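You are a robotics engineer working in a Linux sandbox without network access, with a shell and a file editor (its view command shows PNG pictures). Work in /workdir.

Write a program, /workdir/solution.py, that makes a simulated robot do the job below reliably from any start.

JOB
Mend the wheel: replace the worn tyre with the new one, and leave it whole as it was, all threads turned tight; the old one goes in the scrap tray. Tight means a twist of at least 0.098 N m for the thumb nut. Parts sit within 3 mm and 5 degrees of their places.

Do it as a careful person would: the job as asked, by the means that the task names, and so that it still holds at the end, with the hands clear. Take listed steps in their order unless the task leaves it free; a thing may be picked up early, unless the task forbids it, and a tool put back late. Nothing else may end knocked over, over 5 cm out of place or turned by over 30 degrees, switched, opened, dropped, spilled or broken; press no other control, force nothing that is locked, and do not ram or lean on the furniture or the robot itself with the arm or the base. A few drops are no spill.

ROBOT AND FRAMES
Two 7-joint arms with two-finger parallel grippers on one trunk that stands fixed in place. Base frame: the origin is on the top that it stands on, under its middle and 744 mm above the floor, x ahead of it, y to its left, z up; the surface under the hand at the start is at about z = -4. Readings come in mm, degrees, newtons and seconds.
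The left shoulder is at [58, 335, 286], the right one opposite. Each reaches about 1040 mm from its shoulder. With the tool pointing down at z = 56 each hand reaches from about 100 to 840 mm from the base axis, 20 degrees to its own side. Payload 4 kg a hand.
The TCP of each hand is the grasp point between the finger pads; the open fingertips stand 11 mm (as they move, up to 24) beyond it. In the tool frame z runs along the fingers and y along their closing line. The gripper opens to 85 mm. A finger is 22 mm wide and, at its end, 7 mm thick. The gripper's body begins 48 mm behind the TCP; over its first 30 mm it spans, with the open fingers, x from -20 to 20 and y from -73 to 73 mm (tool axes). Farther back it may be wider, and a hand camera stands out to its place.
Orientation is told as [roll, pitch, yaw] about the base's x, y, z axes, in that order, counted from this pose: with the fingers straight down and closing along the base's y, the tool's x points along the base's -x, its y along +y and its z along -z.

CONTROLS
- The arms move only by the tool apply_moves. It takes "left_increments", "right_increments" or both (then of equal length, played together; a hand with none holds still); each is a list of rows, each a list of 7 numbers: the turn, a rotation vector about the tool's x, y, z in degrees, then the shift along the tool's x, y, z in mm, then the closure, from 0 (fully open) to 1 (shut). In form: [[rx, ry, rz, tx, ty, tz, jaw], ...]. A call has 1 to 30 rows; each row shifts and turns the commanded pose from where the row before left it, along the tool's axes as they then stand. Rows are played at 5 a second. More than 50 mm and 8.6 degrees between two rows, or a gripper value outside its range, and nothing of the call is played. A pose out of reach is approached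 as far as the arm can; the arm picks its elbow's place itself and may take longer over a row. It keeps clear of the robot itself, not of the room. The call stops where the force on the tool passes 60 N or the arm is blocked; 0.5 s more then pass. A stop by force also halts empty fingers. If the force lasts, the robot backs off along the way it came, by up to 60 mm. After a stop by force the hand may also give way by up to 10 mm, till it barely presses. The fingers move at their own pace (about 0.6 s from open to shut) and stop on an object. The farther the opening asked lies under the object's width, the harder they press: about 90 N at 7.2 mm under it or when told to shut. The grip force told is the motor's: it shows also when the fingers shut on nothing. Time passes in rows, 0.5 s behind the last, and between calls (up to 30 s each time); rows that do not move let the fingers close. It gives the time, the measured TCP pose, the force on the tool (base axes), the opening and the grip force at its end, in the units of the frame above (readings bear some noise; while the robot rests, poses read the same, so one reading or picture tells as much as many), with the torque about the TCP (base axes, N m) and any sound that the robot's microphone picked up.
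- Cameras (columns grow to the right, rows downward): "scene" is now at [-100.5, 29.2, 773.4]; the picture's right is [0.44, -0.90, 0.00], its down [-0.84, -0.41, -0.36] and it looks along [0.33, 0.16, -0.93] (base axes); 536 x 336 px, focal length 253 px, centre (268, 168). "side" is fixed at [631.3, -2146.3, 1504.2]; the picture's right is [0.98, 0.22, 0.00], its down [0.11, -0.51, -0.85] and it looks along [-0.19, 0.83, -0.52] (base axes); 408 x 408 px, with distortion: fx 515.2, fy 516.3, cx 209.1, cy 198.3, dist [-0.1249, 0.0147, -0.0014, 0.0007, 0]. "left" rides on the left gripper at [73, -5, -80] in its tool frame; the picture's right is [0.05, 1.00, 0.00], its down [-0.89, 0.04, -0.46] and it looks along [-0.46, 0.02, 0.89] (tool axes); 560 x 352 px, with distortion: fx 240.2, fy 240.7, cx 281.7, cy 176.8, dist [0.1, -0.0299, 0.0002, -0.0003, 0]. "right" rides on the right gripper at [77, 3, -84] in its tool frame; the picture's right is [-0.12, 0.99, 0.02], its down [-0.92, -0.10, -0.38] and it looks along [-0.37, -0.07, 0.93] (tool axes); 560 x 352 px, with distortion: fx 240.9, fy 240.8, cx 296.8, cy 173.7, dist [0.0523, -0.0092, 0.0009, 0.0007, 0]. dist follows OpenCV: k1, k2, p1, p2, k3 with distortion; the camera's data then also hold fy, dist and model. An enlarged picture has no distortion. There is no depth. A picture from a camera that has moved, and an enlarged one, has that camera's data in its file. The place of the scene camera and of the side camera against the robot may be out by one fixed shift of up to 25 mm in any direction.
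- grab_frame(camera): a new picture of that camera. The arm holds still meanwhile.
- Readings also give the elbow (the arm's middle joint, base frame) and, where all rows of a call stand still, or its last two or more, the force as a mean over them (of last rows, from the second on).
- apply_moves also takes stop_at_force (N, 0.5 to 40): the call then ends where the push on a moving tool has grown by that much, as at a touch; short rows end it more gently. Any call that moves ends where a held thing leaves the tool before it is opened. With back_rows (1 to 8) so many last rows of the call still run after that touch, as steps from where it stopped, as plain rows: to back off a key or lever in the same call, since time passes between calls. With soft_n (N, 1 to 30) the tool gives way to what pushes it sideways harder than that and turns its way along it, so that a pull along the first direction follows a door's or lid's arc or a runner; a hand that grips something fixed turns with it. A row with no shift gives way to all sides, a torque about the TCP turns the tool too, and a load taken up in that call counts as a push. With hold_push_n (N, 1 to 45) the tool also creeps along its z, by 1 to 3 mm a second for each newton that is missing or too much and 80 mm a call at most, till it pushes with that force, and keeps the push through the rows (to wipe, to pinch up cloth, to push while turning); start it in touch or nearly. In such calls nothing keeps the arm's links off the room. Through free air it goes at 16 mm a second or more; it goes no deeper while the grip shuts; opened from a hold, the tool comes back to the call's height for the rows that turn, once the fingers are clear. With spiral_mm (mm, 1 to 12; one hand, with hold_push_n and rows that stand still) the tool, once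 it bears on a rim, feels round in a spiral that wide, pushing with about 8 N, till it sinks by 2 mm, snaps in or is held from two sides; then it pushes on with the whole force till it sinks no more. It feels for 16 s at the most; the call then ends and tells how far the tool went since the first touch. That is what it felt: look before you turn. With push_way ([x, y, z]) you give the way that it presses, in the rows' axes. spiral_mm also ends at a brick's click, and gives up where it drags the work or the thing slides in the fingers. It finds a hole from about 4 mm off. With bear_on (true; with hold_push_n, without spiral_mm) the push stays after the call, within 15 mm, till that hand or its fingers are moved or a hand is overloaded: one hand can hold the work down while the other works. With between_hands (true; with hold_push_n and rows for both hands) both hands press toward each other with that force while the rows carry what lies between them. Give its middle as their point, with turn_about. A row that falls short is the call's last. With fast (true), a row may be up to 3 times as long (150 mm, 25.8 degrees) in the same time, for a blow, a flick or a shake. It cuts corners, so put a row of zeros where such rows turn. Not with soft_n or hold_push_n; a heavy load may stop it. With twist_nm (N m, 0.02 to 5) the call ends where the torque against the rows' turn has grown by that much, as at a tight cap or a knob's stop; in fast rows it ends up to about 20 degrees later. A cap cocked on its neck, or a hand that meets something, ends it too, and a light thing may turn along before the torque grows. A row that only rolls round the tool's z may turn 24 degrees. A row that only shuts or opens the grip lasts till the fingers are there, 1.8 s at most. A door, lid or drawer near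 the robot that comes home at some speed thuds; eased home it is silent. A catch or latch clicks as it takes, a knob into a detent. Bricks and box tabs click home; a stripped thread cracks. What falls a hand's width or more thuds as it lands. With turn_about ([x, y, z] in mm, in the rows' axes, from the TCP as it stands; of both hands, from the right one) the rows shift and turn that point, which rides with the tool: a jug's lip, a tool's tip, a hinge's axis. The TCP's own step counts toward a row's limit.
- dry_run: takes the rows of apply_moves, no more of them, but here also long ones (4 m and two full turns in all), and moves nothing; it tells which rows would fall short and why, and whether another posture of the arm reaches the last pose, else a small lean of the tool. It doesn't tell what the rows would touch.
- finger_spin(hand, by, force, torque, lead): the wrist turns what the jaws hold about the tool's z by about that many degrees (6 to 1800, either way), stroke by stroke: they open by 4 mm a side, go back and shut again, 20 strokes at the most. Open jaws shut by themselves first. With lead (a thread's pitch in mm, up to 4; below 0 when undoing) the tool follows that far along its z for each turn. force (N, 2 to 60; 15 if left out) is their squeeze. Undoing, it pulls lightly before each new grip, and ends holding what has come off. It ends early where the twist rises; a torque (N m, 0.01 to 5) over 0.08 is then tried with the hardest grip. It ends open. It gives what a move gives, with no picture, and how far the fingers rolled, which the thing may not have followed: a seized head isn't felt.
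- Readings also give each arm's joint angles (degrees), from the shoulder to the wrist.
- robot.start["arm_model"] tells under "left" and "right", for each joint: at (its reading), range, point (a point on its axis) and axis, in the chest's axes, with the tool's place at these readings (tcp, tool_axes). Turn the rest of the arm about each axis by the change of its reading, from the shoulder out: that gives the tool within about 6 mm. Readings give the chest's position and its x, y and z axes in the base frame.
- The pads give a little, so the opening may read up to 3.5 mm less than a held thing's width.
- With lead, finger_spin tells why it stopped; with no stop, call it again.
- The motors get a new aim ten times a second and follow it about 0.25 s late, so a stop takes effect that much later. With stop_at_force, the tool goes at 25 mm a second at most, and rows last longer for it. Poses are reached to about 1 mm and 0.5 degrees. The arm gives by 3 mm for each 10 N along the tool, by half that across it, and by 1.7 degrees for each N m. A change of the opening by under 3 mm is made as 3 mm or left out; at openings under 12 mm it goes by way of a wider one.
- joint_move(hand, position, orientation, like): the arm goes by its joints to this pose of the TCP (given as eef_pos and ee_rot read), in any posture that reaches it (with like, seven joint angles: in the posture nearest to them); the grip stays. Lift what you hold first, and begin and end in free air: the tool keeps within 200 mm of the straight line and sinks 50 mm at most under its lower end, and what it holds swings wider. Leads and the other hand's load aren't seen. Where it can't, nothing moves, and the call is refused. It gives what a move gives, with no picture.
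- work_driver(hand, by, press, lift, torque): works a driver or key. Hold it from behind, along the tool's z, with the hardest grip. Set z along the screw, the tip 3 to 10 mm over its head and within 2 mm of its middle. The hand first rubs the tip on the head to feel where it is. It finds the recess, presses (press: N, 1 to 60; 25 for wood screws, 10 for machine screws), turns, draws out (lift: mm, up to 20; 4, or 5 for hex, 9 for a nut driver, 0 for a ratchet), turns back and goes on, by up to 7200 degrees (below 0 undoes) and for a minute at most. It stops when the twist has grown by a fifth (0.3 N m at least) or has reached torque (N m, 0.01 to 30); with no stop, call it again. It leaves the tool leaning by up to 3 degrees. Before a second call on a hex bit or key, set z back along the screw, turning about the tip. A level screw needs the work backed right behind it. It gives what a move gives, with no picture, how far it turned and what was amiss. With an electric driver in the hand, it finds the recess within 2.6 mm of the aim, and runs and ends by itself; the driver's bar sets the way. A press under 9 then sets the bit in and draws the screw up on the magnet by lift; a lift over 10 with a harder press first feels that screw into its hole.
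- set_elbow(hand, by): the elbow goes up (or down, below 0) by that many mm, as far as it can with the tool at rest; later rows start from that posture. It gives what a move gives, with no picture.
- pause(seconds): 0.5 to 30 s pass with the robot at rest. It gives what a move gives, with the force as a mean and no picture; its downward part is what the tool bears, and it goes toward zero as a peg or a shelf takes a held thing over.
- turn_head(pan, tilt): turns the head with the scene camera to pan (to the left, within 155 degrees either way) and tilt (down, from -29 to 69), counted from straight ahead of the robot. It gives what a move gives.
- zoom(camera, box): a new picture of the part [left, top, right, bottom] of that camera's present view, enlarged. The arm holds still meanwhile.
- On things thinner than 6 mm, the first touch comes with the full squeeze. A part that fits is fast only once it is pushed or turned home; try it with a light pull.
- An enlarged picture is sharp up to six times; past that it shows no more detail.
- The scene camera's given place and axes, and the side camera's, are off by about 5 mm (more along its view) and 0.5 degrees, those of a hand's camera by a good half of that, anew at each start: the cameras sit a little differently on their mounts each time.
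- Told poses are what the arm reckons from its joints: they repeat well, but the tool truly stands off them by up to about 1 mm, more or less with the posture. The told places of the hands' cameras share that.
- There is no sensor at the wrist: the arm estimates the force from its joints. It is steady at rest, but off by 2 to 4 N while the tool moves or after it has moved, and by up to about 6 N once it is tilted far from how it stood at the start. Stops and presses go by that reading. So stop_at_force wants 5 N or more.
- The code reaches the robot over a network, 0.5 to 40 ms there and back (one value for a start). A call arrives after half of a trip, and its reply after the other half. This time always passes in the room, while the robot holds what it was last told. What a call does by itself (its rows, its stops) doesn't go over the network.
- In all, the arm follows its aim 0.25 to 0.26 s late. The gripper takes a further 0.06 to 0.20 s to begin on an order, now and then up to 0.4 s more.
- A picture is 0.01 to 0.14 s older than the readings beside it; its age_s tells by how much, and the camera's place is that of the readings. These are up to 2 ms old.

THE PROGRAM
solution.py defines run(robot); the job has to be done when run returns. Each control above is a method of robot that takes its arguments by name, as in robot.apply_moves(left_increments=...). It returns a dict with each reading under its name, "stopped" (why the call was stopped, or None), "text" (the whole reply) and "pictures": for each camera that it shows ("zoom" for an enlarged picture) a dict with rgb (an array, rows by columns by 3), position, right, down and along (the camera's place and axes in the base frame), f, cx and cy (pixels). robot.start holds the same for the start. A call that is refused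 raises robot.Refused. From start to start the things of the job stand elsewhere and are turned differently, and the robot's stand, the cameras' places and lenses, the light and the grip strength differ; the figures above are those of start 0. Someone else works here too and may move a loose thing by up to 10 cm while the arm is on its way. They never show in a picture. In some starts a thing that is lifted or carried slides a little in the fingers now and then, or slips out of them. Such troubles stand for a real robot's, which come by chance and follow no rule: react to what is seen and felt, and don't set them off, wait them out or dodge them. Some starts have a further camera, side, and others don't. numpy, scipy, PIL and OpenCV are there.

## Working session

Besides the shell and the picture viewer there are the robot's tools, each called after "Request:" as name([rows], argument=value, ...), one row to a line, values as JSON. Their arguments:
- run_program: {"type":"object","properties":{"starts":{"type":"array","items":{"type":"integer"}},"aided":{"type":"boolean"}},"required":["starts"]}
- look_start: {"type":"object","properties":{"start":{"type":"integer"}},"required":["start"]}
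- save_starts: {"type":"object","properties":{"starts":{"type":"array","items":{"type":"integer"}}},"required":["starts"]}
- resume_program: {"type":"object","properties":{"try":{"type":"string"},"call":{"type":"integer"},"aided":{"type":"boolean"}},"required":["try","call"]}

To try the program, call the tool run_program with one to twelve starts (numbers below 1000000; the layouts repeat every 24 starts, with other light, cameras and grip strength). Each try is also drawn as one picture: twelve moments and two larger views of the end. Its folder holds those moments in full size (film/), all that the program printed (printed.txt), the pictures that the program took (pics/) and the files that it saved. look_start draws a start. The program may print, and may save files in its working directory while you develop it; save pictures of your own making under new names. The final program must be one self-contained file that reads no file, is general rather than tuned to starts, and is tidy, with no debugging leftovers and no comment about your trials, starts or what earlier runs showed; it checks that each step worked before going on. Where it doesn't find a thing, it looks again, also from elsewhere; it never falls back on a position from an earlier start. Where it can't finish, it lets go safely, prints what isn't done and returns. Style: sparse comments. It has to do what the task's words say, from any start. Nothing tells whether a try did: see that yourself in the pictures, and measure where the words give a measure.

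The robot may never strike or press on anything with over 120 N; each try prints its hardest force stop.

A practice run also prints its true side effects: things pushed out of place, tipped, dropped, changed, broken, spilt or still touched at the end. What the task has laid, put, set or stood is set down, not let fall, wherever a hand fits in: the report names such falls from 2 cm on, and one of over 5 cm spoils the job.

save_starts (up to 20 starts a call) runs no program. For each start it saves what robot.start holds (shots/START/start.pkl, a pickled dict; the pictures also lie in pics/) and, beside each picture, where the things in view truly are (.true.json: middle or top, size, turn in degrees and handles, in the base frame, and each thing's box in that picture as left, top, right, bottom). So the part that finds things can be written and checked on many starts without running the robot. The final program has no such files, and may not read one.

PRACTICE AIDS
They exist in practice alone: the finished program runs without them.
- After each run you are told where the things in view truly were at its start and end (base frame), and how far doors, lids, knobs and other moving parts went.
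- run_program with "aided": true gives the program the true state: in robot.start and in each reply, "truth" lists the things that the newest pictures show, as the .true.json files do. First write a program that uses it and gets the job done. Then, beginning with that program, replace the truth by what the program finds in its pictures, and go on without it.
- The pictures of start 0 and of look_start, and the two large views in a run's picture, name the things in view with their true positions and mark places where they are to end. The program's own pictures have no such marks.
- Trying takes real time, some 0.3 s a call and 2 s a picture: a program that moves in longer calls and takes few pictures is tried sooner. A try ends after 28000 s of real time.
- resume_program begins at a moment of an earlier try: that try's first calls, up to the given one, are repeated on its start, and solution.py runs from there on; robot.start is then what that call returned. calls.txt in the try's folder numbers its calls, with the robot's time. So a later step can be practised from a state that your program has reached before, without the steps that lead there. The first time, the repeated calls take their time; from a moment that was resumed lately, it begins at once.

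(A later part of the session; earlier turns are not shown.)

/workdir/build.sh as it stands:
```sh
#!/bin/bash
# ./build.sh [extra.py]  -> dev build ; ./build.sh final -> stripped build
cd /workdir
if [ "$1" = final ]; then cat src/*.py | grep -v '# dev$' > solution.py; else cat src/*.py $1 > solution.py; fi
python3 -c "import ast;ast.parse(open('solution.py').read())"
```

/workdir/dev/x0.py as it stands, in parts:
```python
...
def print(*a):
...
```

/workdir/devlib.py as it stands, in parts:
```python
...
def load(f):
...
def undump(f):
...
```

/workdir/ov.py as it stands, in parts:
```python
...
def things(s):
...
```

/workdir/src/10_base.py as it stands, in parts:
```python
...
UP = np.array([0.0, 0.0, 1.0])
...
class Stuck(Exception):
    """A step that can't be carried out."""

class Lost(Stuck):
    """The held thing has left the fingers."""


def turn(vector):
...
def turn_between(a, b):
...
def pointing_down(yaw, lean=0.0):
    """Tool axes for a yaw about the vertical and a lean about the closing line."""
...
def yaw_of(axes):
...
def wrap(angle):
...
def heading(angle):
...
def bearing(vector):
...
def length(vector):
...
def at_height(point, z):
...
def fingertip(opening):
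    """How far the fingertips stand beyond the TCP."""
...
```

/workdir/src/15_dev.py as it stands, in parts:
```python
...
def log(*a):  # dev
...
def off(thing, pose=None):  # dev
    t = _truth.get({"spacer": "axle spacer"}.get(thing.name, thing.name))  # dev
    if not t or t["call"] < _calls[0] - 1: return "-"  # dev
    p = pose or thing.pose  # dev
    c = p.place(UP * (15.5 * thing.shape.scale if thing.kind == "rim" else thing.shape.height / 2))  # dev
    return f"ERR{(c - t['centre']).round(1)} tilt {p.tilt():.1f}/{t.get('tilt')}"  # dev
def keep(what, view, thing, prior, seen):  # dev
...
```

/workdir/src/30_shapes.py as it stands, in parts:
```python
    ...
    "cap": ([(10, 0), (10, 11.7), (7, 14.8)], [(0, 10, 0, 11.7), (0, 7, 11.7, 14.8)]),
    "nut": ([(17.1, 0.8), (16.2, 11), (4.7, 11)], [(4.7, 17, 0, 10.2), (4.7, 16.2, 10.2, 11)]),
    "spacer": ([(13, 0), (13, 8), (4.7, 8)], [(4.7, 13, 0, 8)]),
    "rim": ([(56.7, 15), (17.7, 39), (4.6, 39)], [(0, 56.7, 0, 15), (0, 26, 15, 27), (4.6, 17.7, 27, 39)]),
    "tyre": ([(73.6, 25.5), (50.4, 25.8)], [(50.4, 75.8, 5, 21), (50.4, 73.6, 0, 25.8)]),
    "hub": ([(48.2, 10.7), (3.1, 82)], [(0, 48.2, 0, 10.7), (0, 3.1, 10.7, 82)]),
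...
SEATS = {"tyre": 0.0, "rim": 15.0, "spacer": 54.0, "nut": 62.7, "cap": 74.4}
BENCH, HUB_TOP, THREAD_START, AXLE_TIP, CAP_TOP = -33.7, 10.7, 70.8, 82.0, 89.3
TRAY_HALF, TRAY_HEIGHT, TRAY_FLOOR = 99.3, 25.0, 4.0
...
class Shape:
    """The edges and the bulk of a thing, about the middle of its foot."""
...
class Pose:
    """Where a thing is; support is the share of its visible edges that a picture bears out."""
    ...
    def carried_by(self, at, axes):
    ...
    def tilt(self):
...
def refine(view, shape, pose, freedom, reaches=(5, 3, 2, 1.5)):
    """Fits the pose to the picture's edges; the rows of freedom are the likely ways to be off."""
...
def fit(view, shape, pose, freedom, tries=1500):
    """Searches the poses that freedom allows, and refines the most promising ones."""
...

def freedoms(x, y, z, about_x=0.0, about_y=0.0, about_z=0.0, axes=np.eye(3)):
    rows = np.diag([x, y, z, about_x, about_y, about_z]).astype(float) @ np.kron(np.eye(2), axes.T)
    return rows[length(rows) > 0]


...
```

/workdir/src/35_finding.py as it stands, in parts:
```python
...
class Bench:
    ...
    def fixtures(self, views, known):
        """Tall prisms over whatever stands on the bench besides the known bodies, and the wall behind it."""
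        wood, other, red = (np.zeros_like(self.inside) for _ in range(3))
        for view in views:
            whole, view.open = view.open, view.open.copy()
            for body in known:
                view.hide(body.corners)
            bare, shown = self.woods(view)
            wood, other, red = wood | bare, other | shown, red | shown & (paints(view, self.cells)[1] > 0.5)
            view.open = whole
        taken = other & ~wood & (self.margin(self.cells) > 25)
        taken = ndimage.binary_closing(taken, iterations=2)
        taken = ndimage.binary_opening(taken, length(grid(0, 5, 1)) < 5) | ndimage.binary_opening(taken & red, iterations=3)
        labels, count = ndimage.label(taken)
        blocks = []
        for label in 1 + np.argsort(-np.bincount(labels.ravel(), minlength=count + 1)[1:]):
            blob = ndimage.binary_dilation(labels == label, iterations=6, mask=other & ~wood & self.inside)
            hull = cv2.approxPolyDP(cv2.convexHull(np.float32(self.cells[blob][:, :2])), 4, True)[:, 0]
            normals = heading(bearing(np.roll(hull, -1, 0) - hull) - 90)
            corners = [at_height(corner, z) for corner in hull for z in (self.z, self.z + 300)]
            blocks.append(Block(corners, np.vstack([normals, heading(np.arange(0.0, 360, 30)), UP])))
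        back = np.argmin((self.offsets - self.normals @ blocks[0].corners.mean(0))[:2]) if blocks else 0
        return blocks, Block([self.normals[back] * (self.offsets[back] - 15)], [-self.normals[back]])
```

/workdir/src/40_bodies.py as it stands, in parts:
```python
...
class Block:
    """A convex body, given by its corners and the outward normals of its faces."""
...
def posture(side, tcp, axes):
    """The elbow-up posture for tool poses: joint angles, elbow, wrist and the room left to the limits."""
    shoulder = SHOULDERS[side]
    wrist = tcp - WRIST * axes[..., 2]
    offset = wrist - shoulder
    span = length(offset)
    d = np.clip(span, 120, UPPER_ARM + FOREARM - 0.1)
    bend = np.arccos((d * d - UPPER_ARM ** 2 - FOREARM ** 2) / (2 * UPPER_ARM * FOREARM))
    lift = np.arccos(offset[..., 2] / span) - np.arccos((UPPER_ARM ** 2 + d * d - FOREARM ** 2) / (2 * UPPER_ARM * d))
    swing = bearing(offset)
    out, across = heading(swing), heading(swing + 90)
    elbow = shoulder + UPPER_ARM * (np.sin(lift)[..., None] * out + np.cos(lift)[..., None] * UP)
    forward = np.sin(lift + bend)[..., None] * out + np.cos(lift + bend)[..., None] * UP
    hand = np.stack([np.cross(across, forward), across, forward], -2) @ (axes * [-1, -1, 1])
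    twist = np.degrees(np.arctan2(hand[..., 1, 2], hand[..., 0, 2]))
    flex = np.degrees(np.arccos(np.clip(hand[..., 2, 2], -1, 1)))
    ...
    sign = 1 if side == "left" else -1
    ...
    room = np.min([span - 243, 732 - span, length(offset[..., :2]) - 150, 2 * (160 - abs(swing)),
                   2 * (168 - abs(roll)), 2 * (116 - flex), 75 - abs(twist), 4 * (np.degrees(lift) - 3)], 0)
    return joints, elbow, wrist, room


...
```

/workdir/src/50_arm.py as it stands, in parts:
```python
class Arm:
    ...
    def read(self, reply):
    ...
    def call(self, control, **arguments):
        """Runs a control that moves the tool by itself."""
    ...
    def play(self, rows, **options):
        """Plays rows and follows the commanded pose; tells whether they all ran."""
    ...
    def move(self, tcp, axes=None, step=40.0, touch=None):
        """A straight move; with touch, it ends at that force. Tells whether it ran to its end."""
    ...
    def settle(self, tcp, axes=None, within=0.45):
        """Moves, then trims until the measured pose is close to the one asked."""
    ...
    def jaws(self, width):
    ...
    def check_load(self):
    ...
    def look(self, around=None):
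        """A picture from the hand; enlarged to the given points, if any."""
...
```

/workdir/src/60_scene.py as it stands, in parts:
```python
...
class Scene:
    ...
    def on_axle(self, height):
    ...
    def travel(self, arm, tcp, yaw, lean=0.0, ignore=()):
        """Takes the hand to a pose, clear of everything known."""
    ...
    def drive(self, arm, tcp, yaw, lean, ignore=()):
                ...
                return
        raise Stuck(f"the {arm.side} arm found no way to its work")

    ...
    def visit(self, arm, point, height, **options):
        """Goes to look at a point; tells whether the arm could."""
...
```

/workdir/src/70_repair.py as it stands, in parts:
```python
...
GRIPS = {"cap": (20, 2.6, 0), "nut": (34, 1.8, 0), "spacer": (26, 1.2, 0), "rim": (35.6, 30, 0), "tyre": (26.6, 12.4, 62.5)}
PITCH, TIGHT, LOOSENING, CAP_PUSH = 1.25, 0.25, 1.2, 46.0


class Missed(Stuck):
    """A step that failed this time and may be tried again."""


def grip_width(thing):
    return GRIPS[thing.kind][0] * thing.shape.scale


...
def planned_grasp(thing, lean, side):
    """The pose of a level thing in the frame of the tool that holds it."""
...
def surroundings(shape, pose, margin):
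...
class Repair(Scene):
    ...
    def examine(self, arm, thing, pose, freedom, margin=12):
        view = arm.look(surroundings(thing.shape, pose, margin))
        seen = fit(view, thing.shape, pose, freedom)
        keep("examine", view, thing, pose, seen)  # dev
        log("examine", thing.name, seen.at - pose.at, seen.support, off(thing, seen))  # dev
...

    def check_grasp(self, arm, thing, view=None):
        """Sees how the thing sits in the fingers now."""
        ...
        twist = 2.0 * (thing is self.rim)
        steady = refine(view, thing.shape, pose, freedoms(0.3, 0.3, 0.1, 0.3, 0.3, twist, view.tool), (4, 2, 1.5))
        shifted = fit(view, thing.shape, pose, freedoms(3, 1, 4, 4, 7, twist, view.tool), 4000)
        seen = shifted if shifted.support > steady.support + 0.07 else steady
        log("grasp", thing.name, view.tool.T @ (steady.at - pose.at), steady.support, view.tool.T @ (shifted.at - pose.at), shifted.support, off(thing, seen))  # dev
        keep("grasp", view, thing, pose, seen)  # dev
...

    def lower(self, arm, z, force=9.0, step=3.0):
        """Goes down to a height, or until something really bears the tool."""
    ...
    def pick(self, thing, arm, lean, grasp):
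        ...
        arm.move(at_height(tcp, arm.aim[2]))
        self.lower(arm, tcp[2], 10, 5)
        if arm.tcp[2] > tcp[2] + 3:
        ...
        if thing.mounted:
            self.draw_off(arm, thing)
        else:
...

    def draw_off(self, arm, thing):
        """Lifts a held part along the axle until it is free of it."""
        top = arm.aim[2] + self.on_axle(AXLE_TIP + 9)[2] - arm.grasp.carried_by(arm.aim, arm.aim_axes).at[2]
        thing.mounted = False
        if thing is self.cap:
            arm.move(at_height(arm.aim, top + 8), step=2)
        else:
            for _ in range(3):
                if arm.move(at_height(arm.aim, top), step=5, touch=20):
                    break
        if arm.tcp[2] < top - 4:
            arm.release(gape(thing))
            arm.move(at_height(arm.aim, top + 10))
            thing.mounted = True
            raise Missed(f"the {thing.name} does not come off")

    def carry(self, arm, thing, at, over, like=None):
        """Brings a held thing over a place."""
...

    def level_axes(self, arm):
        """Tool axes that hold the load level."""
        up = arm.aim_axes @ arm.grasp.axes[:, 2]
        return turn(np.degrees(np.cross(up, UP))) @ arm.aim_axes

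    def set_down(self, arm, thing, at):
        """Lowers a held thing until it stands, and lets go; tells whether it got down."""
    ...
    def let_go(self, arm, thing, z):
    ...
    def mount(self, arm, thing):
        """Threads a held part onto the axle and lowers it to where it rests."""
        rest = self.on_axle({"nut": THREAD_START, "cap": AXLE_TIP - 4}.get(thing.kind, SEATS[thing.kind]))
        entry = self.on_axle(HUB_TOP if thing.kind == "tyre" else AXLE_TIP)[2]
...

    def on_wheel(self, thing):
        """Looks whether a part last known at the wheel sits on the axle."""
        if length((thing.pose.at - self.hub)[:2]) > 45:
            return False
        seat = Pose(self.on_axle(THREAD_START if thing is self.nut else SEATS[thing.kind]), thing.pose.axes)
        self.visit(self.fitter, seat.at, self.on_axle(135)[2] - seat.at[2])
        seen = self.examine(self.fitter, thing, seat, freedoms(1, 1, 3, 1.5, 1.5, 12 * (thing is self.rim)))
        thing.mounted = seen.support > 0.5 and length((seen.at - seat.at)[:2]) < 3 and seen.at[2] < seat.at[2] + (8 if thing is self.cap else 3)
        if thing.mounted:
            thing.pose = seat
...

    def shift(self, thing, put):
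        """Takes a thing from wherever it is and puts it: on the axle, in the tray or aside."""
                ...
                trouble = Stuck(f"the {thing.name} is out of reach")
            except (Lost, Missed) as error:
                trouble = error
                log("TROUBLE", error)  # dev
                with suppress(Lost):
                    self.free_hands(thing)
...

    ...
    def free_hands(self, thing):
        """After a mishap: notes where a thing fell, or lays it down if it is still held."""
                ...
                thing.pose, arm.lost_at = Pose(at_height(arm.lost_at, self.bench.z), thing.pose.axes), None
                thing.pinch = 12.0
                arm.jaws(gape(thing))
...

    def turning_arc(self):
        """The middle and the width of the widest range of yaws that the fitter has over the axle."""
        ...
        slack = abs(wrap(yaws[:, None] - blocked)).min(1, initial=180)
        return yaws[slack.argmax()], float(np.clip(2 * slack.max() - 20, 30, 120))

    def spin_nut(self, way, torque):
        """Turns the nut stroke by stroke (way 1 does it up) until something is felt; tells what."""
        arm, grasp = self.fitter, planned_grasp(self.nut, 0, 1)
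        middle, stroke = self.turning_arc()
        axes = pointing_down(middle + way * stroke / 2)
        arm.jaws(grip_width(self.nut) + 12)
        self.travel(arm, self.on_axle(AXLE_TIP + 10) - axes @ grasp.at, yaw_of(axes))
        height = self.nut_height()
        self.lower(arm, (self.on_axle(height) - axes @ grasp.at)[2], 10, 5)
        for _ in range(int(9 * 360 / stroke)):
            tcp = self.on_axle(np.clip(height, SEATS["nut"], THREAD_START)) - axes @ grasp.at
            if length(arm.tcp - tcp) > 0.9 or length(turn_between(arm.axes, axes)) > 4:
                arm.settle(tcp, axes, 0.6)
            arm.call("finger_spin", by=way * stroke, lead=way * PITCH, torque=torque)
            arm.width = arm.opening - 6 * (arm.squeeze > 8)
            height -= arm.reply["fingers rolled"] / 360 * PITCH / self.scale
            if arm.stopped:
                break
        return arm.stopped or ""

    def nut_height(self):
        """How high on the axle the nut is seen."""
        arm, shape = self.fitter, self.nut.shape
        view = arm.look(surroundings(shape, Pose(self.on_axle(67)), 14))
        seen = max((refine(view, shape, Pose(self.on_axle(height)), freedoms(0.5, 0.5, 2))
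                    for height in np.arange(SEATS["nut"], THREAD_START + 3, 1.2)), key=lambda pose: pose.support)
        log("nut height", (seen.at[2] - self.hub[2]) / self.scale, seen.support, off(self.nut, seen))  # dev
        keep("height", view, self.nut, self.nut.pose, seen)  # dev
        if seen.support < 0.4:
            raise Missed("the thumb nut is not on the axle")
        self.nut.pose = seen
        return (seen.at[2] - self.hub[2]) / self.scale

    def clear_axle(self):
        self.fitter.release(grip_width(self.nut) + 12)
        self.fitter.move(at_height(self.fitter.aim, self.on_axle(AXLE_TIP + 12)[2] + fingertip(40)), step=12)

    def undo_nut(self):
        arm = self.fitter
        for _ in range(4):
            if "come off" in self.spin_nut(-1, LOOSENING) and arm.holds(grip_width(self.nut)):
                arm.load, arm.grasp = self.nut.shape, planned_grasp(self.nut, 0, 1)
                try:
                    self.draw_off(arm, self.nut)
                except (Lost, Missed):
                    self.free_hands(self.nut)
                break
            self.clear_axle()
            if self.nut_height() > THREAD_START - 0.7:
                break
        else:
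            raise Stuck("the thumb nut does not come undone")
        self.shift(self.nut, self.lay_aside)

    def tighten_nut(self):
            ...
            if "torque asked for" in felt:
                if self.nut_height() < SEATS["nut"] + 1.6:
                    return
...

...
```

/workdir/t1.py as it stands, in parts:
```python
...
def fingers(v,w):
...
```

```bash
cd /workdir && cat t4.py; python3 -c "
from devlib import *
for s in range(24):
    T=things(s)
    T={t['name']:t for t in T} if isinstance(T,list) else T
    l=T.get('wheel leaflet');w=T.get('worn tyre');n=T.get('new tyre');r=T.get('scrap tray')
    f=lambda t:(np.round(t['centre'][:2]).astype(int).tolist() if t else None)
    print(s,'leaf',f(l),l and l.get('turn'),l and l.get('size'),'wheel',f(w),'new',f(n),'tray',f(r))
"
```

```text
from devlib import *
import time
ims=[]
for s in (sorted(SHOTS,key=lambda s:s%24) if len(sys.argv)<2 else map(int,sys.argv[1:])):
    st=start(s);th=things(s);v=View(st['pictures']['scene']);t=time.time()
    class R: start=st
    for b in MAST[:-1]+[Capsule((0,0,160),(-130,0,600),30)]+COLUMNS+Arm(R,'left').bodies()+Arm(R,'right').bodies(): v.hide(b.corners)
    w=find_wheel(v);tw=np.array(th['outer rim']['centre'])
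    b=Bench(v,w.at);b.tint(v);b.trace([v]);b.tint(v)
    o=[s,(w.at-tw)[:2].round(),round(w.support,2),'ang',round(bearing(b.normals[0])),round((th['outer rim']['yaw']+90)%180),(b.offsets-b.normals@w.at)[[np.argmax(b.normals@heading(th['outer rim']['yaw']+q)) for q in (90.,270,0,180)]].round()]
    known=[Drum(w.at,90,60),Drum(w.at,35,125)]
    for k,n in (('tyre','new tyre'),('tray','scrap tray')):
        sh=Shape(k,.96);ps=[p for p in find(v,sh,at_height(w.at,b.z),800) if b.margin(p.at)>30 and length((p.at-w.at)[:2])>100]
        o+=[k]+[f"{(p.at-th[n]['centre'])[:2].round() if n in th else '?'} {p.support:.2f}" for p in ps]
        if ps: known.append(Drum(ps[0].at,sh.radius+10,30))
    bl,wall=b.fixtures([v],known)
    print(*o,len(bl),round(time.time()-t,1))
    im=v.rgb.astype(np.uint8).copy();im[v.open==0]//=2
    cs=[np.r_[np.linalg.solve(b.normals[[i,j],:2],b.offsets[[i,j]]),b.z] for i,j in((0,2),(2,1),(1,3),(3,0))]
    cv2.polylines(im,[v.project(np.array(cs)).astype(np.int32)],True,(0,255,0))
    for k in bl: cv2.polylines(im,[v.project(k.corners[::2]).astype(np.int32)],True,(0,0,255))
    p=at_height(w.at,0);cv2.line(im,*[tuple(v.project(q).astype(int).tolist()) for q in (p,p-wall.normals[0]*wall.distance(p))],(255,0,255))
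    cv2.putText(im,str(s),(5,25),0,.8,(255,255,0),2);ims.append(Image.fromarray(im))
mont(ims[:24],'m.png',5,.66)
0 leaf [360, 220] None [407.0, 187.0, 257.0] wheel [121, 184] new [65, 522] tray [220, -165]
1 leaf None None None wheel [52, 152] new [-164, 364] tray [345, -155]
2 leaf [506, 16] None [430.0, 197.0, 272.0] wheel [155, 135] new [259, 380] tray [235, -122]
3 leaf None None None wheel [118, 191] new [161, -18] tray [111, 574]
4 leaf [319, 83] None [429.0, 197.0, 271.0] wheel [104, -127] new [-153, 124] tray [265, -331]
5 leaf [473, -67] None [423.0, 194.0, 267.0] wheel [273, -308] new [144, -106] tray [478, -555]
6 leaf [427, -15] None [388.0, 178.0, 245.0] wheel [164, -89] new [194, -483] tray None
7 leaf None None None wheel [172, -2] new [269, -249] tray [227, 187]
8 leaf [494, 75] None [405.0, 186.0, 256.0] wheel [135, 173] new [249, 449] tray [276, -172]
9 leaf [407, -152] None [404.0, 185.0, 255.0] wheel [87, -185] new [168, 28] tray None
10 leaf [358, 72] None [402.0, 184.0, 254.0] wheel [83, 145] new [180, 491] tray None
11 leaf [516, -162] None [419.0, 192.0, 265.0] wheel [176, -158] new [177, 48] tray [280, -398]
12 leaf [455, -118] None [420.0, 193.0, 265.0] wheel [161, -167] new [160, 81] tray [179, -516]
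13 leaf [509, 59] None [454.0, 208.0, 287.0] wheel [171, -48] new [149, 158] tray [269, -346]
14 leaf None None None wheel [142, 95] new [65, 489] tray [237, -110]
15 leaf [450, 188] None [432.0, 198.0, 273.0] wheel [199, 221] new [245, -182] tray [212, 572]
16 leaf [472, 142] None [414.0, 190.0, 261.0] wheel [195, 205] new [212, 512] tray [177, -16]
17 leaf [406, -225] None [435.0, 200.0, 275.0] wheel [66, -181] new [167, 109] tray [108, -566]
18 leaf [476, 243] None [414.0, 190.0, 261.0] wheel [154, 189] new [147, 502] tray [263, -192]
19 leaf [466, 300] None [402.0, 185.0, 254.0] wheel [144, 159] new [190, 508] tray [268, -119]
20 leaf [518, -163] None [450.0, 206.0, 284.0] wheel [177, -202] new [157, -474] tray None
21 leaf [494, -272] None [423.0, 194.0, 267.0] wheel [147, -189] new [216, -14] tray [192, -557]
22 leaf [411, -275] None [429.0, 197.0, 271.0] wheel [121, -156] new [85, -515] tray None
23 leaf [439, 111] None [417.0, 191.0, 264.0] wheel [192, 222] new [466, 481] tray [180, -43]
```

View /workdir/start0/pics/000_scene.png

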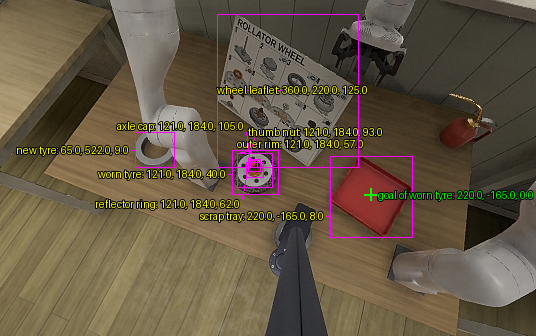

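```bash
cd /workdir && python3 - <<'E'
import re
p='src/30_shapes.py';s=open(p).read()
s=s.replace('''"nut": ([(17.1, 0.8), (16.2, 11), (4.7, 11)], [(4.7, 17, 0, 10.2), (4.7, 16.2, 10.2, 11)]),''','''"nut": ([(17.1, 0.8), (16.2, 10.8), (4.3, 10.7)], [(4.3, 17, 0, 10), (4.3, 16.2, 10, 10.8)]),''')
s=s.replace('''"spacer": ([(13, 0), (13, 8), (4.7, 8)], [(4.7, 13, 0, 8)]),''','''"spacer": ([(13, 0.3), (13, 7.9), (4.3, 7.8)], [(4.3, 13, 0, 7.9)]),''')
s=s.replace('''"rim": ([(56.7, 15), (17.7, 39), (4.6, 39)], [(0, 56.7, 0, 15), (0, 26, 15, 27), (4.6, 17.7, 27, 39)]),''','''"rim": ([(56.7, 15), (17.7, 38.8), (4.5, 38.8)], [(0, 56.7, 0, 15), (0, 26, 15, 27), (4.5, 17.7, 27, 38.8)]),''')
s=s.replace('''"tyre": ([(73.6, 25.5), (50.4, 25.8)], [(50.4, 75.8, 5, 21), (50.4, 73.6, 0, 25.8)]),''','''"tyre": ([(73.6, 24.4), (50.3, 25.6)], [(50.3, 75.8, 5, 20), (50.3, 73.6, 0, 24.4), (50.3, 70, 0, 25.6)]),''')
s=s.replace("-33.7, 10.7, 70.8, 82.0, 89.3","-33.7, 10.7, 69.8, 82.0, 89.3")
open(p,'w').write(s)
E
cat > t7.py <<'E'
from devlib import *
import collections
for f in sorted(glob.glob('runs/01[67]*/d*_grasp_*.pkl'),key=lambda f:(f.split('grasp_')[1],f)):
    d=undump(f);v=d['view'];o=d['shape'];name=f.split('grasp_')[1][:-4].replace('_',' ')
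    if o.kind=='rim': continue
    sh=Shape(o.kind,o.scale);t=d['truth'].get({'spacer':'axle spacer'}.get(name,name))
    if not t: continue
    true=np.array(t['centre'])-UP*sh.height/2
    pr=d['prior']
    if length(pr.at-true)>2.6: continue
    a=refine(v,sh,pr,freedoms(0.3,0.3,0.1,0.3,0.3,0,v.tool),(4,2,1.5));b=fit(v,sh,pr,freedoms(3,1,4,4,7,0,v.tool),4000)
    print(f[5:16],name[:9],'prior',(v.tool.T@(pr.at-true)).round(1),'steady',(v.tool.T@(a.at-true)).round(1),round(a.support,2),'free',(v.tool.T@(b.at-true)).round(1),round(b.support,2),round(b.tilt(),1))
E
python3 t7.py; python3 -c "
from devlib import *
print([round(wrap(things(s)['wheel leaflet']['yaw']-things(s)['outer rim']['yaw'])) for s in range(24) if 'wheel leaflet' in things(s)]);print(things(0)['wheel leaflet'])"
```

```text
017_start0/ axle cap prior [-0.7  0.5  0.9] steady [-0.8  0.1  0.9] 0.94 free [-1.6  0.1  1.7] 0.94 0.0
017_start13 axle cap prior [-0.9 -0.1  0.2] steady [-0.5  0.5  0.2] 0.84 free [-2.   0.4  2.1] 0.96 0.0
017_start13 axle cap prior [-0.9  0.1  0.4] steady [-0.5  0.6  0.5] 0.72 free [-1.5  0.6  1.9] 0.89 0.2
017_start17 axle cap prior [0.1 0.3 1. ] steady [0.1 0.  1. ] 0.88 free [-0.3  0.   1.2] 0.95 1.3
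017_start2/ axle cap prior [-0.9  0.3 -0. ] steady [-1.2  0.  -0.1] 0.95 free [-1.3 -0.   0. ] 0.97 0.7
017_start2/ axle cap prior [-0.5  0.5 -0. ] steady [-0.2  0.2  0. ] 0.92 free [-0.1  0.2  0. ] 0.94 0.0
017_start13 new tyre prior [-1.6  0.1  0.5] steady [-1.5  0.3  0.5] 0.37 free [-1.6  0.3  1.9] 0.89 0.0
017_start2/ new tyre prior [-0.3 -0.1  0.6] steady [-0.3 -0.1  0.6] 0.84 free [-0.4 -0.4  1. ] 0.9 0.2
017_start0/ spacer prior [-0.3  0.3  0.2] steady [0.  0.1 0.3] 0.69 free [-1.7 -0.2  2.5] 0.97 1.5
017_start13 spacer prior [0.  0.7 1. ] steady [0.  1.1 1. ] 0.57 free [-2.   1.   3.4] 0.93 2.1
017_start13 spacer prior [-0.9 -0.1  0. ] steady [-0.8 -0.1  0. ] 0.46 free [-2.9  0.3  3.3] 0.92 2.6
017_start2/ spacer prior [-0.8 -0.7  0.7] steady [-0.6 -1.   0.7] 0.88 free [-1.5 -1.1  1.8] 1.0 1.0
017_start2/ spacer prior [-0.5  0.1  0.5] steady [-0.8 -0.1  0.5] 0.84 free [-2.1 -0.4  1.9] 0.88 2.3
017_start2/ spacer prior [-1.  -0.5  0.6] steady [-0.7 -0.7  0.6] 0.65 free [-1.9 -0.8  2. ] 0.83 2.8
017_start2/ spacer prior [-0.6  0.1  0.5] steady [-0.6 -0.1  0.5] 0.77 free [-1.9 -0.2  2.1] 0.85 2.9
017_start0/ thumb nut prior [-0.7  0.2  0.5] steady [-1.3 -0.1  0.5] 0.72 free [-1.6 -0.4  0.6] 0.86 0.1
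017_start13 thumb nut prior [-0.7 -0.3 -0.6] steady [-0.4 -0.1 -0.5] 0.4 free [-2.1  0.   2.5] 0.87 0.8
017_start13 thumb nut prior [-0.2  0.3 -0.2] steady [-0.3  0.6 -0.2] 0.58 free [-1.6  0.7  1.7] 0.79 0.3
017_start2/ thumb nut prior [-0.2 -0.8  0.7] steady [-0.8 -1.1  0.7] 0.71 free [-0.8 -1.2  0.5] 0.79 0.5
017_start2/ thumb nut prior [-0.8 -0.5  0.3] steady [-0.7 -0.8  0.3] 0.78 free [-0.6 -0.9  0.2] 0.8 0.0
017_start2/ thumb nut prior [-0.7 -0.9  0.2] steady [-0.8 -0.9  0.2] 0.66 free [-0.6 -0.8 -0.1] 0.72 0.0
017_start0/ worn tyre prior [ 0.8  0.3 -0.1] steady [ 0.7  0.2 -0.2] 0.29 free [ 0.2 -0.1  2. ] 0.82 1.1
017_start13 worn tyre prior [-0.6  1.4  0.7] steady [-0.6  1.5  0.7] 0.38 free [-1.   1.5  2.8] 0.79 0.1
017_start2/ worn tyre prior [ 0.8 -0.4  0.3] steady [ 0.6 -0.5  0.3] 0.86 free [ 0.5 -0.8  0.7] 0.87 0.6
[-20, 4, -10, -3, -2, -4, 13, -5, 0, -1, 3, -11, 7, 8, 10, -5, 6, 3, 3, 3]
{'name': 'wheel leaflet', 'centre': [360.0, 220.0, 125.0], 'size': [407.0, 187.0, 257.0], 'yaw': -104.0, 'tilt': 0, 'foot_top_z': [-4.0, 253.0], 'box': [-13, -8, 152, 118]}
```

```bash
cd /workdir && for s in 0 2 13 17; do grep -h -E '^(adjust|cap touch)' runs/017_start$s/log.txt; done; cat > t8.py <<'E'
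from devlib import *
for run in ('017_start13','017_start0'):
  for f in sorted(glob.glob(f'runs/{run}/d*.pkl')):
    d=undump(f);v=d['view'];o=d['shape'];name=f.split('/')[-1][6:-4].split('_',1)[1].replace('_',' ')
    sh=o if o.kind=='rim' else Shape(o.kind,o.scale);t=d['truth'].get({'spacer':'axle spacer'}.get(name,name))
    if not t: continue
    true=np.array(t['centre'])-UP*(15.5*o.scale if o.kind=='rim' else sh.height/2)
    b=fit(v,sh,Pose(true,d['seen'].axes),freedoms(3,3,4,0,0,0,v.tool),2000)
    ray=(true-v.eye)/length(true-v.eye)
    print(f[9:34].ljust(26),t['size'],'dist',round(length(true-v.eye)),'along',round((b.at-true)@ray,1),'err',(v.tool.T@(b.at-true)).round(1),round(b.support,2))
E
python3 t8.py
```

```text
adjust [  2.4  -1.5  -0.    0.1  -0.    0.  121.2 184.3  31.3] 938 0.37
cap touch -3.56
adjust [  3.6   1.6   0.   -0.    0.4  -0.  154.5 134.8  25. ] 1000 0.25
cap touch 2.62
adjust [ -0.9   1.6  -0.    0.4   0.3  -0.1 170.5 -47.8  36.2] 944 0.47
cap touch -5.67
adjust [   2.5    0.5    0.     0.    -0.    -0.1   65.5 -181.3   31.6] 1001 0.39
cap touch -0.67
start13/d0055_examine_axl  [19.0, 19.0, 14.0] dist 151 along 3.0 err [-1.2  0.   2.7] 0.8
start13/d0067_grasp_axle_  [19.0, 19.0, 14.0] dist 134 along 2.6 err [-1.8  0.4  1.9] 0.96
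start13/d0078_height_thum  [32.0, 32.0, 10.0] dist 156 along 2.4 err [-1.   1.1  2.3] 0.75
start13/d0134_grasp_thumb  [32.0, 32.0, 10.0] dist 134 along 3.2 err [-2.1  0.1  2.4] 0.88
start13/d0144_examine_spa  [24.0, 24.0, 8.0] dist 162 along 2.5 err [-0.6 -0.2  2.5] 0.78
start13/d0156_grasp_space  [24.0, 24.0, 8.0] dist 134 along 2.0 err [-0.8  1.2  2. ] 0.71
start13/d0168_examine_out  [107.0, 107.0, 29.0] dist 195 along 1.0 err [-0.5 -0.   0.9] 0.83
start13/d0179_grasp_outer  [107.0, 107.0, 29.0] dist 156 along 1.1 err [-0.1  0.9  1.3] 0.72
start13/d0190_examine_wor  [143.0, 143.0, 24.0] dist 213 along 3.4 err [-0.9  0.4  3.3] 0.74
start13/d0201_grasp_worn_  [143.0, 143.0, 24.0] dist 150 along 3.3 err [-1.1  1.6  2.8] 0.79
start13/d0209_examine_wor  [143.0, 143.0, 24.0] dist 214 along 3.0 err [-1.   0.5  2.8] 0.8
start13/d0218_examine_new  [143.0, 143.0, 24.0] dist 174 along 1.8 err [-0.7 -0.4  1.7] 0.77
start13/d0227_grasp_new_t  [143.0, 143.0, 24.0] dist 156 along 1.8 err [-1.4  0.5  1.8] 0.83
start13/d0239_examine_new  [143.0, 143.0, 24.0] dist 226 along 2.3 err [-1.   0.4  2.3] 0.95
start13/d0257_examine_out  [107.0, 107.0, 29.0] dist 171 along 0.7 err [-0.8  1.4  0.4] 0.78
start13/d0266_grasp_outer  [107.0, 107.0, 29.0] dist 155 along 1.8 err [-0.8  0.5  1.6] 0.75
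start13/d0278_grasp_outer  [107.0, 107.0, 29.0] dist 155 along 1.3 err [-0.5  1.   1.3] 0.75
start13/d0288_examine_out  [107.0, 107.0, 29.0] dist 203 along 1.6 err [-0.7  0.3  1.4] 0.9
start13/d0296_examine_spa  [24.0, 24.0, 8.0] dist 146 along 1.1 err [-0.9  1.   0.8] 0.86
start13/d0308_grasp_space  [24.0, 24.0, 8.0] dist 133 along 2.1 err [-1.4  0.4  1.6] 0.66
start13/d0318_examine_spa  [24.0, 24.0, 8.0] dist 169 along 2.2 err [-1.4  0.7  1.8] 0.71
start13/d0326_examine_thu  [32.0, 32.0, 10.0] dist 147 along 2.5 err [-1.2 -0.7  2.1] 0.86
start13/d0338_grasp_thumb  [32.0, 32.0, 10.0] dist 134 along 2.4 err [-1.7  0.7  1.8] 0.8
start13/d0344_grasp_thumb  [32.0, 32.0, 10.0] dist 133 along 3.0 err [-2.3  0.4  2.1] 0.82
start13/d0353_examine_thu  [32.0, 32.0, 10.0] dist 159 along 2.8 err [-1.4 -0.5  2.4] 0.69
start13/d0357_height_thum  [32.0, 32.0, 10.0] dist 151 along 1.5 err [-1.1  0.2  1.2] 0.7
start13/d0400_height_thum  [32.0, 32.0, 10.0] dist 155 along 2.4 err [-1.3  0.7  2.1] 0.75
start13/d0407_examine_axl  [19.0, 19.0, 14.0] dist 147 along 1.5 err [-7.   6.9  3.7] 0.07
start13/d0413_examine_axl  [19.0, 19.0, 14.0] dist 152 along 1.9 err [-0.8  0.9  1.8] 0.9
start13/d0421_grasp_axle_  [19.0, 19.0, 14.0] dist 135 along 2.5 err [-1.6  0.6  2. ] 0.9
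start13/d0430_examine_axl  [19.0, 19.0, 14.0] dist 152 along 2.6 err [-1.7  0.8  2. ] 0.88
start0/d0045_examine_axle  [19.0, 19.0, 14.0] dist 149 along 1.6 err [-0.7 -0.3  1.4] 0.87
start0/d0057_grasp_axle_c  [19.0, 19.0, 14.0] dist 131 along 2.1 err [-1.4  0.   1.6] 0.95
start0/d0070_height_thumb  [32.0, 32.0, 10.0] dist 152 along 1.9 err [-0.9 -0.6  1.6] 0.72
start0/d0133_grasp_thumb_  [32.0, 32.0, 10.0] dist 130 along 1.6 err [-1.6 -0.2  0.8] 0.84
start0/d0143_examine_spac  [24.0, 24.0, 7.0] dist 159 along 0.7 err [-0.7  0.1  0.4] 0.71
start0/d0155_grasp_spacer  [24.0, 24.0, 7.0] dist 131 along 3.2 err [-1.8 -0.2  2.6] 0.97
start0/d0165_examine_oute  [106.0, 106.0, 29.0] dist 191 along 0.8 err [0.2 0.2 1. ] 0.84
start0/d0176_grasp_outer_  [106.0, 106.0, 29.0] dist 153 along 0.3 err [0.4 0.1 0.6] 0.71
start0/d0189_examine_worn  [142.0, 142.0, 24.0] dist 214 along 2.0 err [-0.3 -0.6  1.9] 0.73
start0/d0201_grasp_worn_t  [142.0, 142.0, 24.0] dist 152 along 1.2 err [0.3 0.  1.8] 0.78
```

```bash
cd /workdir && python3 - <<'E'
def edit(p,pairs):
    s=open(p).read()
    for a,b in pairs:
        assert s.count(a)==1,(p,s.count(a),a)
        s=s.replace(a,b)
    open(p,'w').write(s)
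open('ed.py','w').write('''def edit(p,*pairs):
    import glob
    p=glob.glob(f'/workdir/src/{p}_*.py')[0];s=open(p).read()
    for a,b in zip(pairs[::2],pairs[1::2]):
        assert s.count(a)==1,(p,s.count(a),a)
        s=s.replace(a,b)
    open(p,'w').write(s)
def func(p,name,text):
    "replaces a whole function or method"
    import glob,re
    p=glob.glob(f'/workdir/src/{p}_*.py')[0];L=open(p).read().split('\\n')
    i=[k for k,l in enumerate(L) if re.match(r' *(def|class) '+name+r'[(:]',l)];assert len(i)==1,(name,i);i=i[0]
    ind=len(L[i])-len(L[i].lstrip());j=i+1
    while j<len(L) and (not L[j].strip() or len(L[j])-len(L[j].lstrip())>ind): j+=1
    while not L[j-1].strip(): j-=1
    new=text.strip('\\n').split('\\n') if text else []
    if not text: i-=1+(ind==0)
    open(p,'w').write('\\n'.join(L[:i]+new+L[j:]))
''')
E
python3 - <<'E'
from ed import *
edit(10,'''class Lost(Stuck):
    """The held thing has left the fingers."""
''','''class Missed(Stuck):
    """A step that failed this time and may be tried again."""


class Lost(Missed):
    """The held thing has left the fingers."""
''')
edit(70,'''class Missed(Stuck):
    """A step that failed this time and may be tried again."""


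''','')
edit(30,'''def freedoms(x,''','''def sight(view, shape, pose, freedom, tries=1500):
    """A fit that keeps to the given height if it nearly can, as a picture tells distance least well."""
    ray = (pose.at - view.eye) / length(pose.at - view.eye)
    seen = fit(view, shape, pose, np.vstack([freedom, [*(2 * ray), 0, 0, 0]]), tries)
    seen.at = seen.at - ray * np.clip((seen.at[2] - pose.at[2]) / ray[2], -4.5, 4.5)
    return seen


def freedoms(x,''')
edit(35,'''            normals = heading(bearing(np.roll(hull, -1, 0) - hull) - 90)
            corners = [at_height(corner, z) for corner in hull for z in (self.z, self.z + 300)]
            blocks.append(Block(corners, np.vstack([normals, heading(np.arange(0.0, 360, 30)), UP])))
        back = np.argmin((self.offsets - self.normals @ blocks[0].corners.mean(0))[:2]) if blocks else 0
        return blocks, Block([self.normals[back] * (self.offsets[back] - 15)], [-self.normals[back]])
''','''            hulls.append(np.column_stack([hull, np.full(len(hull), self.z)]))
        back = np.argmin((self.offsets - self.normals @ hulls[0].mean(0))[:2]) if hulls else 0
        blocks = [prism(hull, None if k else -self.normals[back]) for k, hull in enumerate(hulls)]
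        return blocks, Block([self.normals[back] * (self.offsets[back] - 15)], [-self.normals[back]])


def prism(foot, facing=None):
    """A tall body over an outline; with facing, it leans back from that side as the leaflet does."""
    sides = np.roll(foot, -1, 0) - foot
    normals, top = heading(bearing(sides) - 90), foot + 300 * UP
    slopes = [UP]
    if facing is not None:
        front = normals[np.argmax(length(sides) * (normals @ facing > 0.8))]
        top = top - np.maximum(160 - (foot @ front).max() + foot @ front, 0)[:, None] * front
        slopes.append((300 * front + 160 * UP) / 340)
    return Block(np.vstack([foot, top]), np.vstack([normals, heading(np.arange(0.0, 360, 30)), slopes]))
''','''        blocks = []
        for label''','''        hulls = []
        for label''')
edit(40,"75 - abs(twist), 4 * (np.degrees(lift) - 3)], 0)","75 - abs(twist),\n                   np.maximum(4 * (np.degrees(lift) - 3), 6)], 0)")
edit(60,'''raise Stuck(f"the {arm.side} arm found no way to its work")''','''raise Missed(f"the {arm.side} arm found no way to its work")''')
edit(70,"        seen = fit(view, thing.shape, pose, freedom)\n","        seen = sight(view, thing.shape, pose, freedom)\n",
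'''        steady = refine(view, thing.shape, pose, freedoms(0.3, 0.3, 0.1, 0.3, 0.3, twist, view.tool), (4, 2, 1.5))
        shifted = fit(view, thing.shape, pose, freedoms(3, 1, 4, 4, 7, twist, view.tool), 4000)
        seen = shifted if shifted.support > steady.support + 0.07 else steady
''','''        steady = sight(view, thing.shape, pose, freedoms(0.6, 0.6, 0, 0.2, 0.2, twist, view.tool), 400)
        shifted = sight(view, thing.shape, pose, freedoms(3, 1, 4, 4, 7, twist, view.tool), 4000)
        seen = shifted if shifted.support > steady.support + 0.15 else steady
''')
E
sed -i 's/a=refine(v.*$/a=sight(v,sh,pr,freedoms(0.6,0.6,0,0.2,0.2,0,v.tool),400);b=sight(v,sh,pr,freedoms(3,1,4,4,7,0,v.tool),4000)/' t7.py; python3 t7.py
```

```text
017_start0/ axle cap prior [-0.7  0.5  0.9] steady [-0.9  0.1  0.9] 0.96 free [-1.   0.   0.9] 0.95 0.0
017_start13 axle cap prior [-0.9 -0.1  0.2] steady [-0.5  0.5  0.2] 0.94 free [-0.6  0.5  0.2] 0.96 0.0
017_start13 axle cap prior [-0.9  0.1  0.4] steady [-0.3  0.8  0.4] 0.9 free [-0.4  0.7  0.4] 0.89 0.3
017_start17 axle cap prior [0.1 0.3 1. ] steady [ 0.1 -0.   1. ] 0.94 free [-0.1 -0.   1. ] 0.95 1.2
017_start2/ axle cap prior [-0.9  0.3 -0. ] steady [-1.3 -0.  -0. ] 0.97 free [-1.3 -0.  -0. ] 0.97 0.7
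017_start2/ axle cap prior [-0.5  0.5 -0. ] steady [-0.2  0.2 -0. ] 0.95 free [-0.1  0.2 -0. ] 0.95 0.0
017_start13 new tyre prior [-1.6  0.1  0.5] steady [-0.8  1.1  0.5] 0.87 free [-0.7  1.1  0.5] 0.89 0.0
017_start2/ new tyre prior [-0.3 -0.1  0.6] steady [-0.1 -0.2  0.6] 0.9 free [-0.  -0.2  0.6] 0.89 0.1
017_start0/ spacer prior [-0.3  0.3  0.2] steady [ 0.2 -0.2  0.2] 0.95 free [-0.  -0.2  0.2] 0.98 1.8
017_start13 spacer prior [0.  0.7 1. ] steady [-0.1  1.3  1. ] 0.75 free [-0.2  1.1  1. ] 0.96 2.7
017_start13 spacer prior [-0.9 -0.1  0. ] steady [0.1 0.5 0. ] 0.71 free [-0.4  0.6  0. ] 0.9 2.6
017_start2/ spacer prior [-0.8 -0.7  0.7] steady [-0.6 -1.   0.7] 0.99 free [-0.7 -1.   0.7] 0.99 1.3
017_start2/ spacer prior [-0.5  0.1  0.5] steady [-0.7 -0.3  0.5] 0.81 free [-1.  -0.3  0.5] 0.91 1.2
017_start2/ spacer prior [-1.  -0.5  0.6] steady [-0.5 -0.8  0.6] 0.86 free [-0.7 -0.8  0.6] 0.83 2.6
017_start2/ spacer prior [-0.6  0.1  0.5] steady [-0.5 -0.3  0.5] 0.86 free [-0.7 -0.1  0.5] 0.85 3.3
017_start0/ thumb nut prior [-0.7  0.2  0.5] steady [-1.5 -0.3  0.5] 0.86 free [-1.5 -0.5  0.5] 0.86 1.2
017_start13 thumb nut prior [-0.7 -0.3 -0.6] steady [ 0.2  0.3 -0.6] 0.87 free [ 0.2  0.2 -0.6] 0.88 0.7
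017_start13 thumb nut prior [-0.2  0.3 -0.2] steady [-0.2  0.8 -0.2] 0.79 free [-0.1  0.8 -0.2] 0.79 0.0
017_start2/ thumb nut prior [-0.2 -0.8  0.7] steady [-0.9 -1.1  0.7] 0.77 free [-0.9 -1.1  0.7] 0.79 0.6
017_start2/ thumb nut prior [-0.8 -0.5  0.3] steady [-0.7 -0.9  0.3] 0.79 free [-0.7 -0.9  0.3] 0.81 0.0
017_start2/ thumb nut prior [-0.7 -0.9  0.2] steady [-0.8 -0.8  0.2] 0.72 free [-0.8 -0.9  0.2] 0.71 0.0
017_start0/ worn tyre prior [ 0.8  0.3 -0.1] steady [ 1.3  0.8 -0.1] 0.81 free [ 1.6  1.  -0.1] 0.82 1.0
017_start13 worn tyre prior [-0.6  1.4  0.7] steady [0.3 0.6 0.7] 0.76 free [0.4 0.6 0.7] 0.79 0.0
017_start2/ worn tyre prior [ 0.8 -0.4  0.3] steady [ 0.7 -0.7  0.3] 0.89 free [ 0.7 -0.6  0.3] 0.87 0.6
```

```bash
cd /workdir && python3 - <<'E'
from ed import *
func(70,'lower','''
    def probe(self, arm, z, force=9.0, step=3.0):
        """Goes down or up to a height, or until something really resists."""
        free = arm.force[2]
        for _ in range(5):
            before = arm.tcp[2]
            if arm.move(at_height(arm.aim, z), step=step, touch=force):
                break
            if abs(before - arm.tcp[2]) < 0.8 or abs(arm.force[2] - free) > force - 2:
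                break
''')
s=open('src/70_repair.py').read().replace('self.lower(','self.probe(');open('src/70_repair.py','w').write(s)
func(70,'draw_off','''
    def draw_off(self, arm, thing):
        """Lifts a held part along the axle until it is free of it."""
        top = arm.aim[2] + self.on_axle(AXLE_TIP + 9)[2] - arm.grasp.carried_by(arm.aim, arm.aim_axes).at[2]
        thing.mounted = False
        if thing is self.cap:
            arm.move(at_height(arm.aim, top + 8), step=2)
        else:
            self.probe(arm, top, 16 if thing is self.nut else 3 * thing.pinch, 5)
        if arm.tcp[2] < top - 4:
            thing.mounted, thing.pinch = True, FIRM_PINCH
            self.let_go(arm, thing, top + 10)
            raise Missed(f"the {thing.name} does not come off")
''')
func(70,'level_axes','''
    def level_axes(self, arm):
        """Tool axes that hold the load level."""
        tilt = np.cross(arm.aim_axes @ arm.grasp.axes[:, 2], UP)
        return turn(np.degrees(tilt) * (length(tilt) * arm.load.radius > 0.9)) @ arm.aim_axes
''')
func(70,'mount','''
    def thread_on(self, arm, thing, rest):
        """Lowers a held part onto the axle, feeling for the way in; tells whether it got to where it rests."""
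        axes = self.level_axes(arm)
        tcp = rest - axes @ arm.grasp.at
        entry = tcp[2] + self.on_axle(HUB_TOP if thing.kind == "tyre" else AXLE_TIP)[2] - rest[2]
        arm.move(at_height(tcp, arm.aim[2]), axes)
        arm.settle(at_height(tcp, entry + 5), axes)
        self.probe(arm, entry - 7, step=1.5)
        if -2.2 < arm.tcp[2] - entry < 5:
            log("spiral", thing.name, arm.tcp[2] - entry)  # dev
            arm.play([[0, 0, 0, 0, 0, 0, 1 - arm.width / 85]] * 5, hold_push_n=9, spiral_mm=4)
            arm.check_load()
        if arm.tcp[2] < entry - 2.2:
            self.probe(arm, tcp[2] - 4, 11, 3.5)
        if thing is self.cap and arm.tcp[2] < entry - 1:
            arm.move(arm.aim - 7 * UP, step=1.5, touch=25)
        log("mount", thing.name, arm.tcp - tcp)  # dev
        return arm.tcp[2] < min(tcp[2] + 4, entry - 2)

    def mount(self, arm, thing):
        rest = self.on_axle({"nut": THREAD_START, "cap": AXLE_TIP - 4}.get(thing.kind, SEATS[thing.kind]))
        like = yaw_of(arm.aim_axes) - yaw_of(arm.aim_axes @ arm.grasp.axes) if thing.kind not in ("tyre", "nut") else None
        self.carry(arm, thing, rest, self.on_axle(AXLE_TIP + 14)[2] - rest[2], like)
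        above = arm.aim[2]
        for _ in range(3):
            if not self.check_grasp(arm, thing) or length(turn_between(arm.aim_axes, self.level_axes(arm))) > 12:
                raise Missed(f"the {thing.name} sits badly in the fingers")
            if self.thread_on(arm, thing, rest):
                break
            arm.move(at_height(arm.aim, above), step=6)
        else:
            raise Missed(f"the {thing.name} does not go onto the axle")
        thing.pose = Pose(rest, turn(yaw_of(arm.axes @ arm.grasp.axes) * UP))
        thing.last_yaw = yaw_of(arm.axes)
        self.let_go(arm, thing, self.on_axle(CAP_TOP + 12)[2] + fingertip(30))
        if not self.seated(arm, thing, thing.pose):
            raise Missed(f"the {thing.name} is not in its seat")

    def seated(self, arm, thing, seat):
        seen = self.examine(arm, thing, seat, freedoms(1, 1, 2, 1, 1, 6 * (thing is self.rim)))
        thing.mounted = seen.support > 0.45 and length(seen.at - seat.at) < (6 if thing is self.cap else 3.5)
        if thing.mounted:
            thing.pose = Pose(seat.at, turn(yaw_of(seen.axes) * UP))
        return thing.mounted
''')
func(70,'on_wheel','''
    def on_wheel(self, thing):
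        """Looks whether a part last known at the wheel sits on the axle."""
        if length((thing.pose.at - self.hub)[:2]) > 45:
            return False
        seat = Pose(self.on_axle(RESTS[thing.kind]), thing.pose.axes)
        self.visit(self.fitter, seat.at, self.on_axle(135)[2] - seat.at[2])
        return self.seated(self.fitter, thing, seat)
''')
edit(70,'''self.on_axle({"nut": THREAD_START, "cap": AXLE_TIP - 4}.get(thing.kind, SEATS[thing.kind]))''','self.on_axle(RESTS[thing.kind])',
'''PITCH, TIGHT, LOOSENING, CAP_PUSH = 1.25, 0.25, 1.2, 46.0''','''# Where the parts come to rest on the axle before they are turned or pressed home.
RESTS = {**SEATS, "nut": THREAD_START, "cap": AXLE_TIP - 4}
PITCH, TIGHT, LOOSENING, CAP_PUSH, FIRM_PINCH = 1.25, 0.25, 1.2, 46.0, 13.0''',
'thing.pinch = 12.0','thing.pinch = FIRM_PINCH',
'''            except (Lost, Missed) as error:
                trouble = error
                log("TROUBLE", error)  # dev
                with suppress(Lost):''','''            except Missed as error:
                trouble = error
                log("TROUBLE", error)  # dev
                with suppress(Missed):''',
'30, 120))','30, 90))')
func(70,'spin_nut','''
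    def spin_nut(self, way, torque):
        """Turns the nut (way 1 does it up) until it is tight or at the thread's end; tells what was felt."""
        arm, grasp = self.fitter, planned_grasp(self.nut, 0, 1)
        middle, stroke = self.turning_arc()
        axes = pointing_down(middle + way * stroke / 2)
        arm.jaws(grip_width(self.nut) + 12)
        self.travel(arm, self.on_axle(AXLE_TIP + 10) - axes @ grasp.at, yaw_of(axes))
        height = self.nut_height()
        self.probe(arm, (self.on_axle(height) - axes @ grasp.at)[2], 10, 5)
        turns = 9 if way > 0 else max(THREAD_START - height, 0.5) * self.scale / PITCH + 0.5
        for _ in range(int(turns * 360 / stroke) + 1):
            tcp = self.on_axle(np.clip(height, SEATS["nut"], THREAD_START)) - axes @ grasp.at
            arm.settle(tcp, axes, 1.0)
            arm.call("finger_spin", by=way * stroke, lead=way * PITCH, torque=torque)
            arm.width = arm.opening - 6 * (arm.squeeze > 8)
            height -= arm.reply["fingers rolled"] / 360 * PITCH / self.scale
            if arm.stopped:
                break
        return arm.stopped or ""
''')
func(70,'nut_height','''
    def nut_height(self):
        """How high on the axle the nut is seen."""
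        shape = self.nut.shape
        view = self.fitter.look(surroundings(shape, Pose(self.on_axle(67)), 14))
        seen = max((sight(view, shape, Pose(self.on_axle(height)), freedoms(0.5, 0.5, 1), 100)
                    for height in np.arange(SEATS["nut"], THREAD_START + 3, 2.0)), key=lambda pose: pose.support)
        ray = seen.at - view.eye
        z = view.eye[2] + ray[2] * ((self.hub - view.eye)[:2] @ ray[:2]) / (ray[:2] @ ray[:2])
        log("nut height", (z - self.hub[2]) / self.scale, seen.support, off(self.nut, Pose(at_height(self.hub, z))))  # dev
        keep("height", view, self.nut, self.nut.pose, seen)  # dev
        if seen.support < 0.4:
            raise Missed("the thumb nut is not on the axle")
        self.nut.pose = Pose(at_height(self.hub, z))
        return (z - self.hub[2]) / self.scale
''')
func(70,'undo_nut','''
    def undo_nut(self):
        arm = self.fitter
        for _ in range(6):
            self.spin_nut(-1, LOOSENING)
            arm.jaws(grip_width(self.nut) - self.nut.pinch)
            arm.load, arm.grasp = self.nut.shape, planned_grasp(self.nut, 0, 1)
            try:
                self.draw_off(arm, self.nut)
            except Missed:
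                self.free_hands(self.nut)
            if not self.nut.mounted:
                return self.shift(self.nut, self.lay_aside)
        raise Stuck("the thumb nut does not come undone")
''')
edit(70,'SEATS["nut"] + 1.6','SEATS["nut"] + 2.5')
E
./build.sh; grep -n '"hub"' src/*.py | cut -c1-80; nproc; free -g | head -2
```

```text
src/30_shapes.py:10:    "hub": ([(48.2, 10.7), (3.1, 82)], [(0, 48.2, 0, 10.7), 
src/30_shapes.py:16:         "tyre": (52, 73, 24), "hub": (8, 48, 10.7), "wheel"
2
               total        used        free      shared  buff/cache   available
Mem:               3           0           3           0           0           3
```

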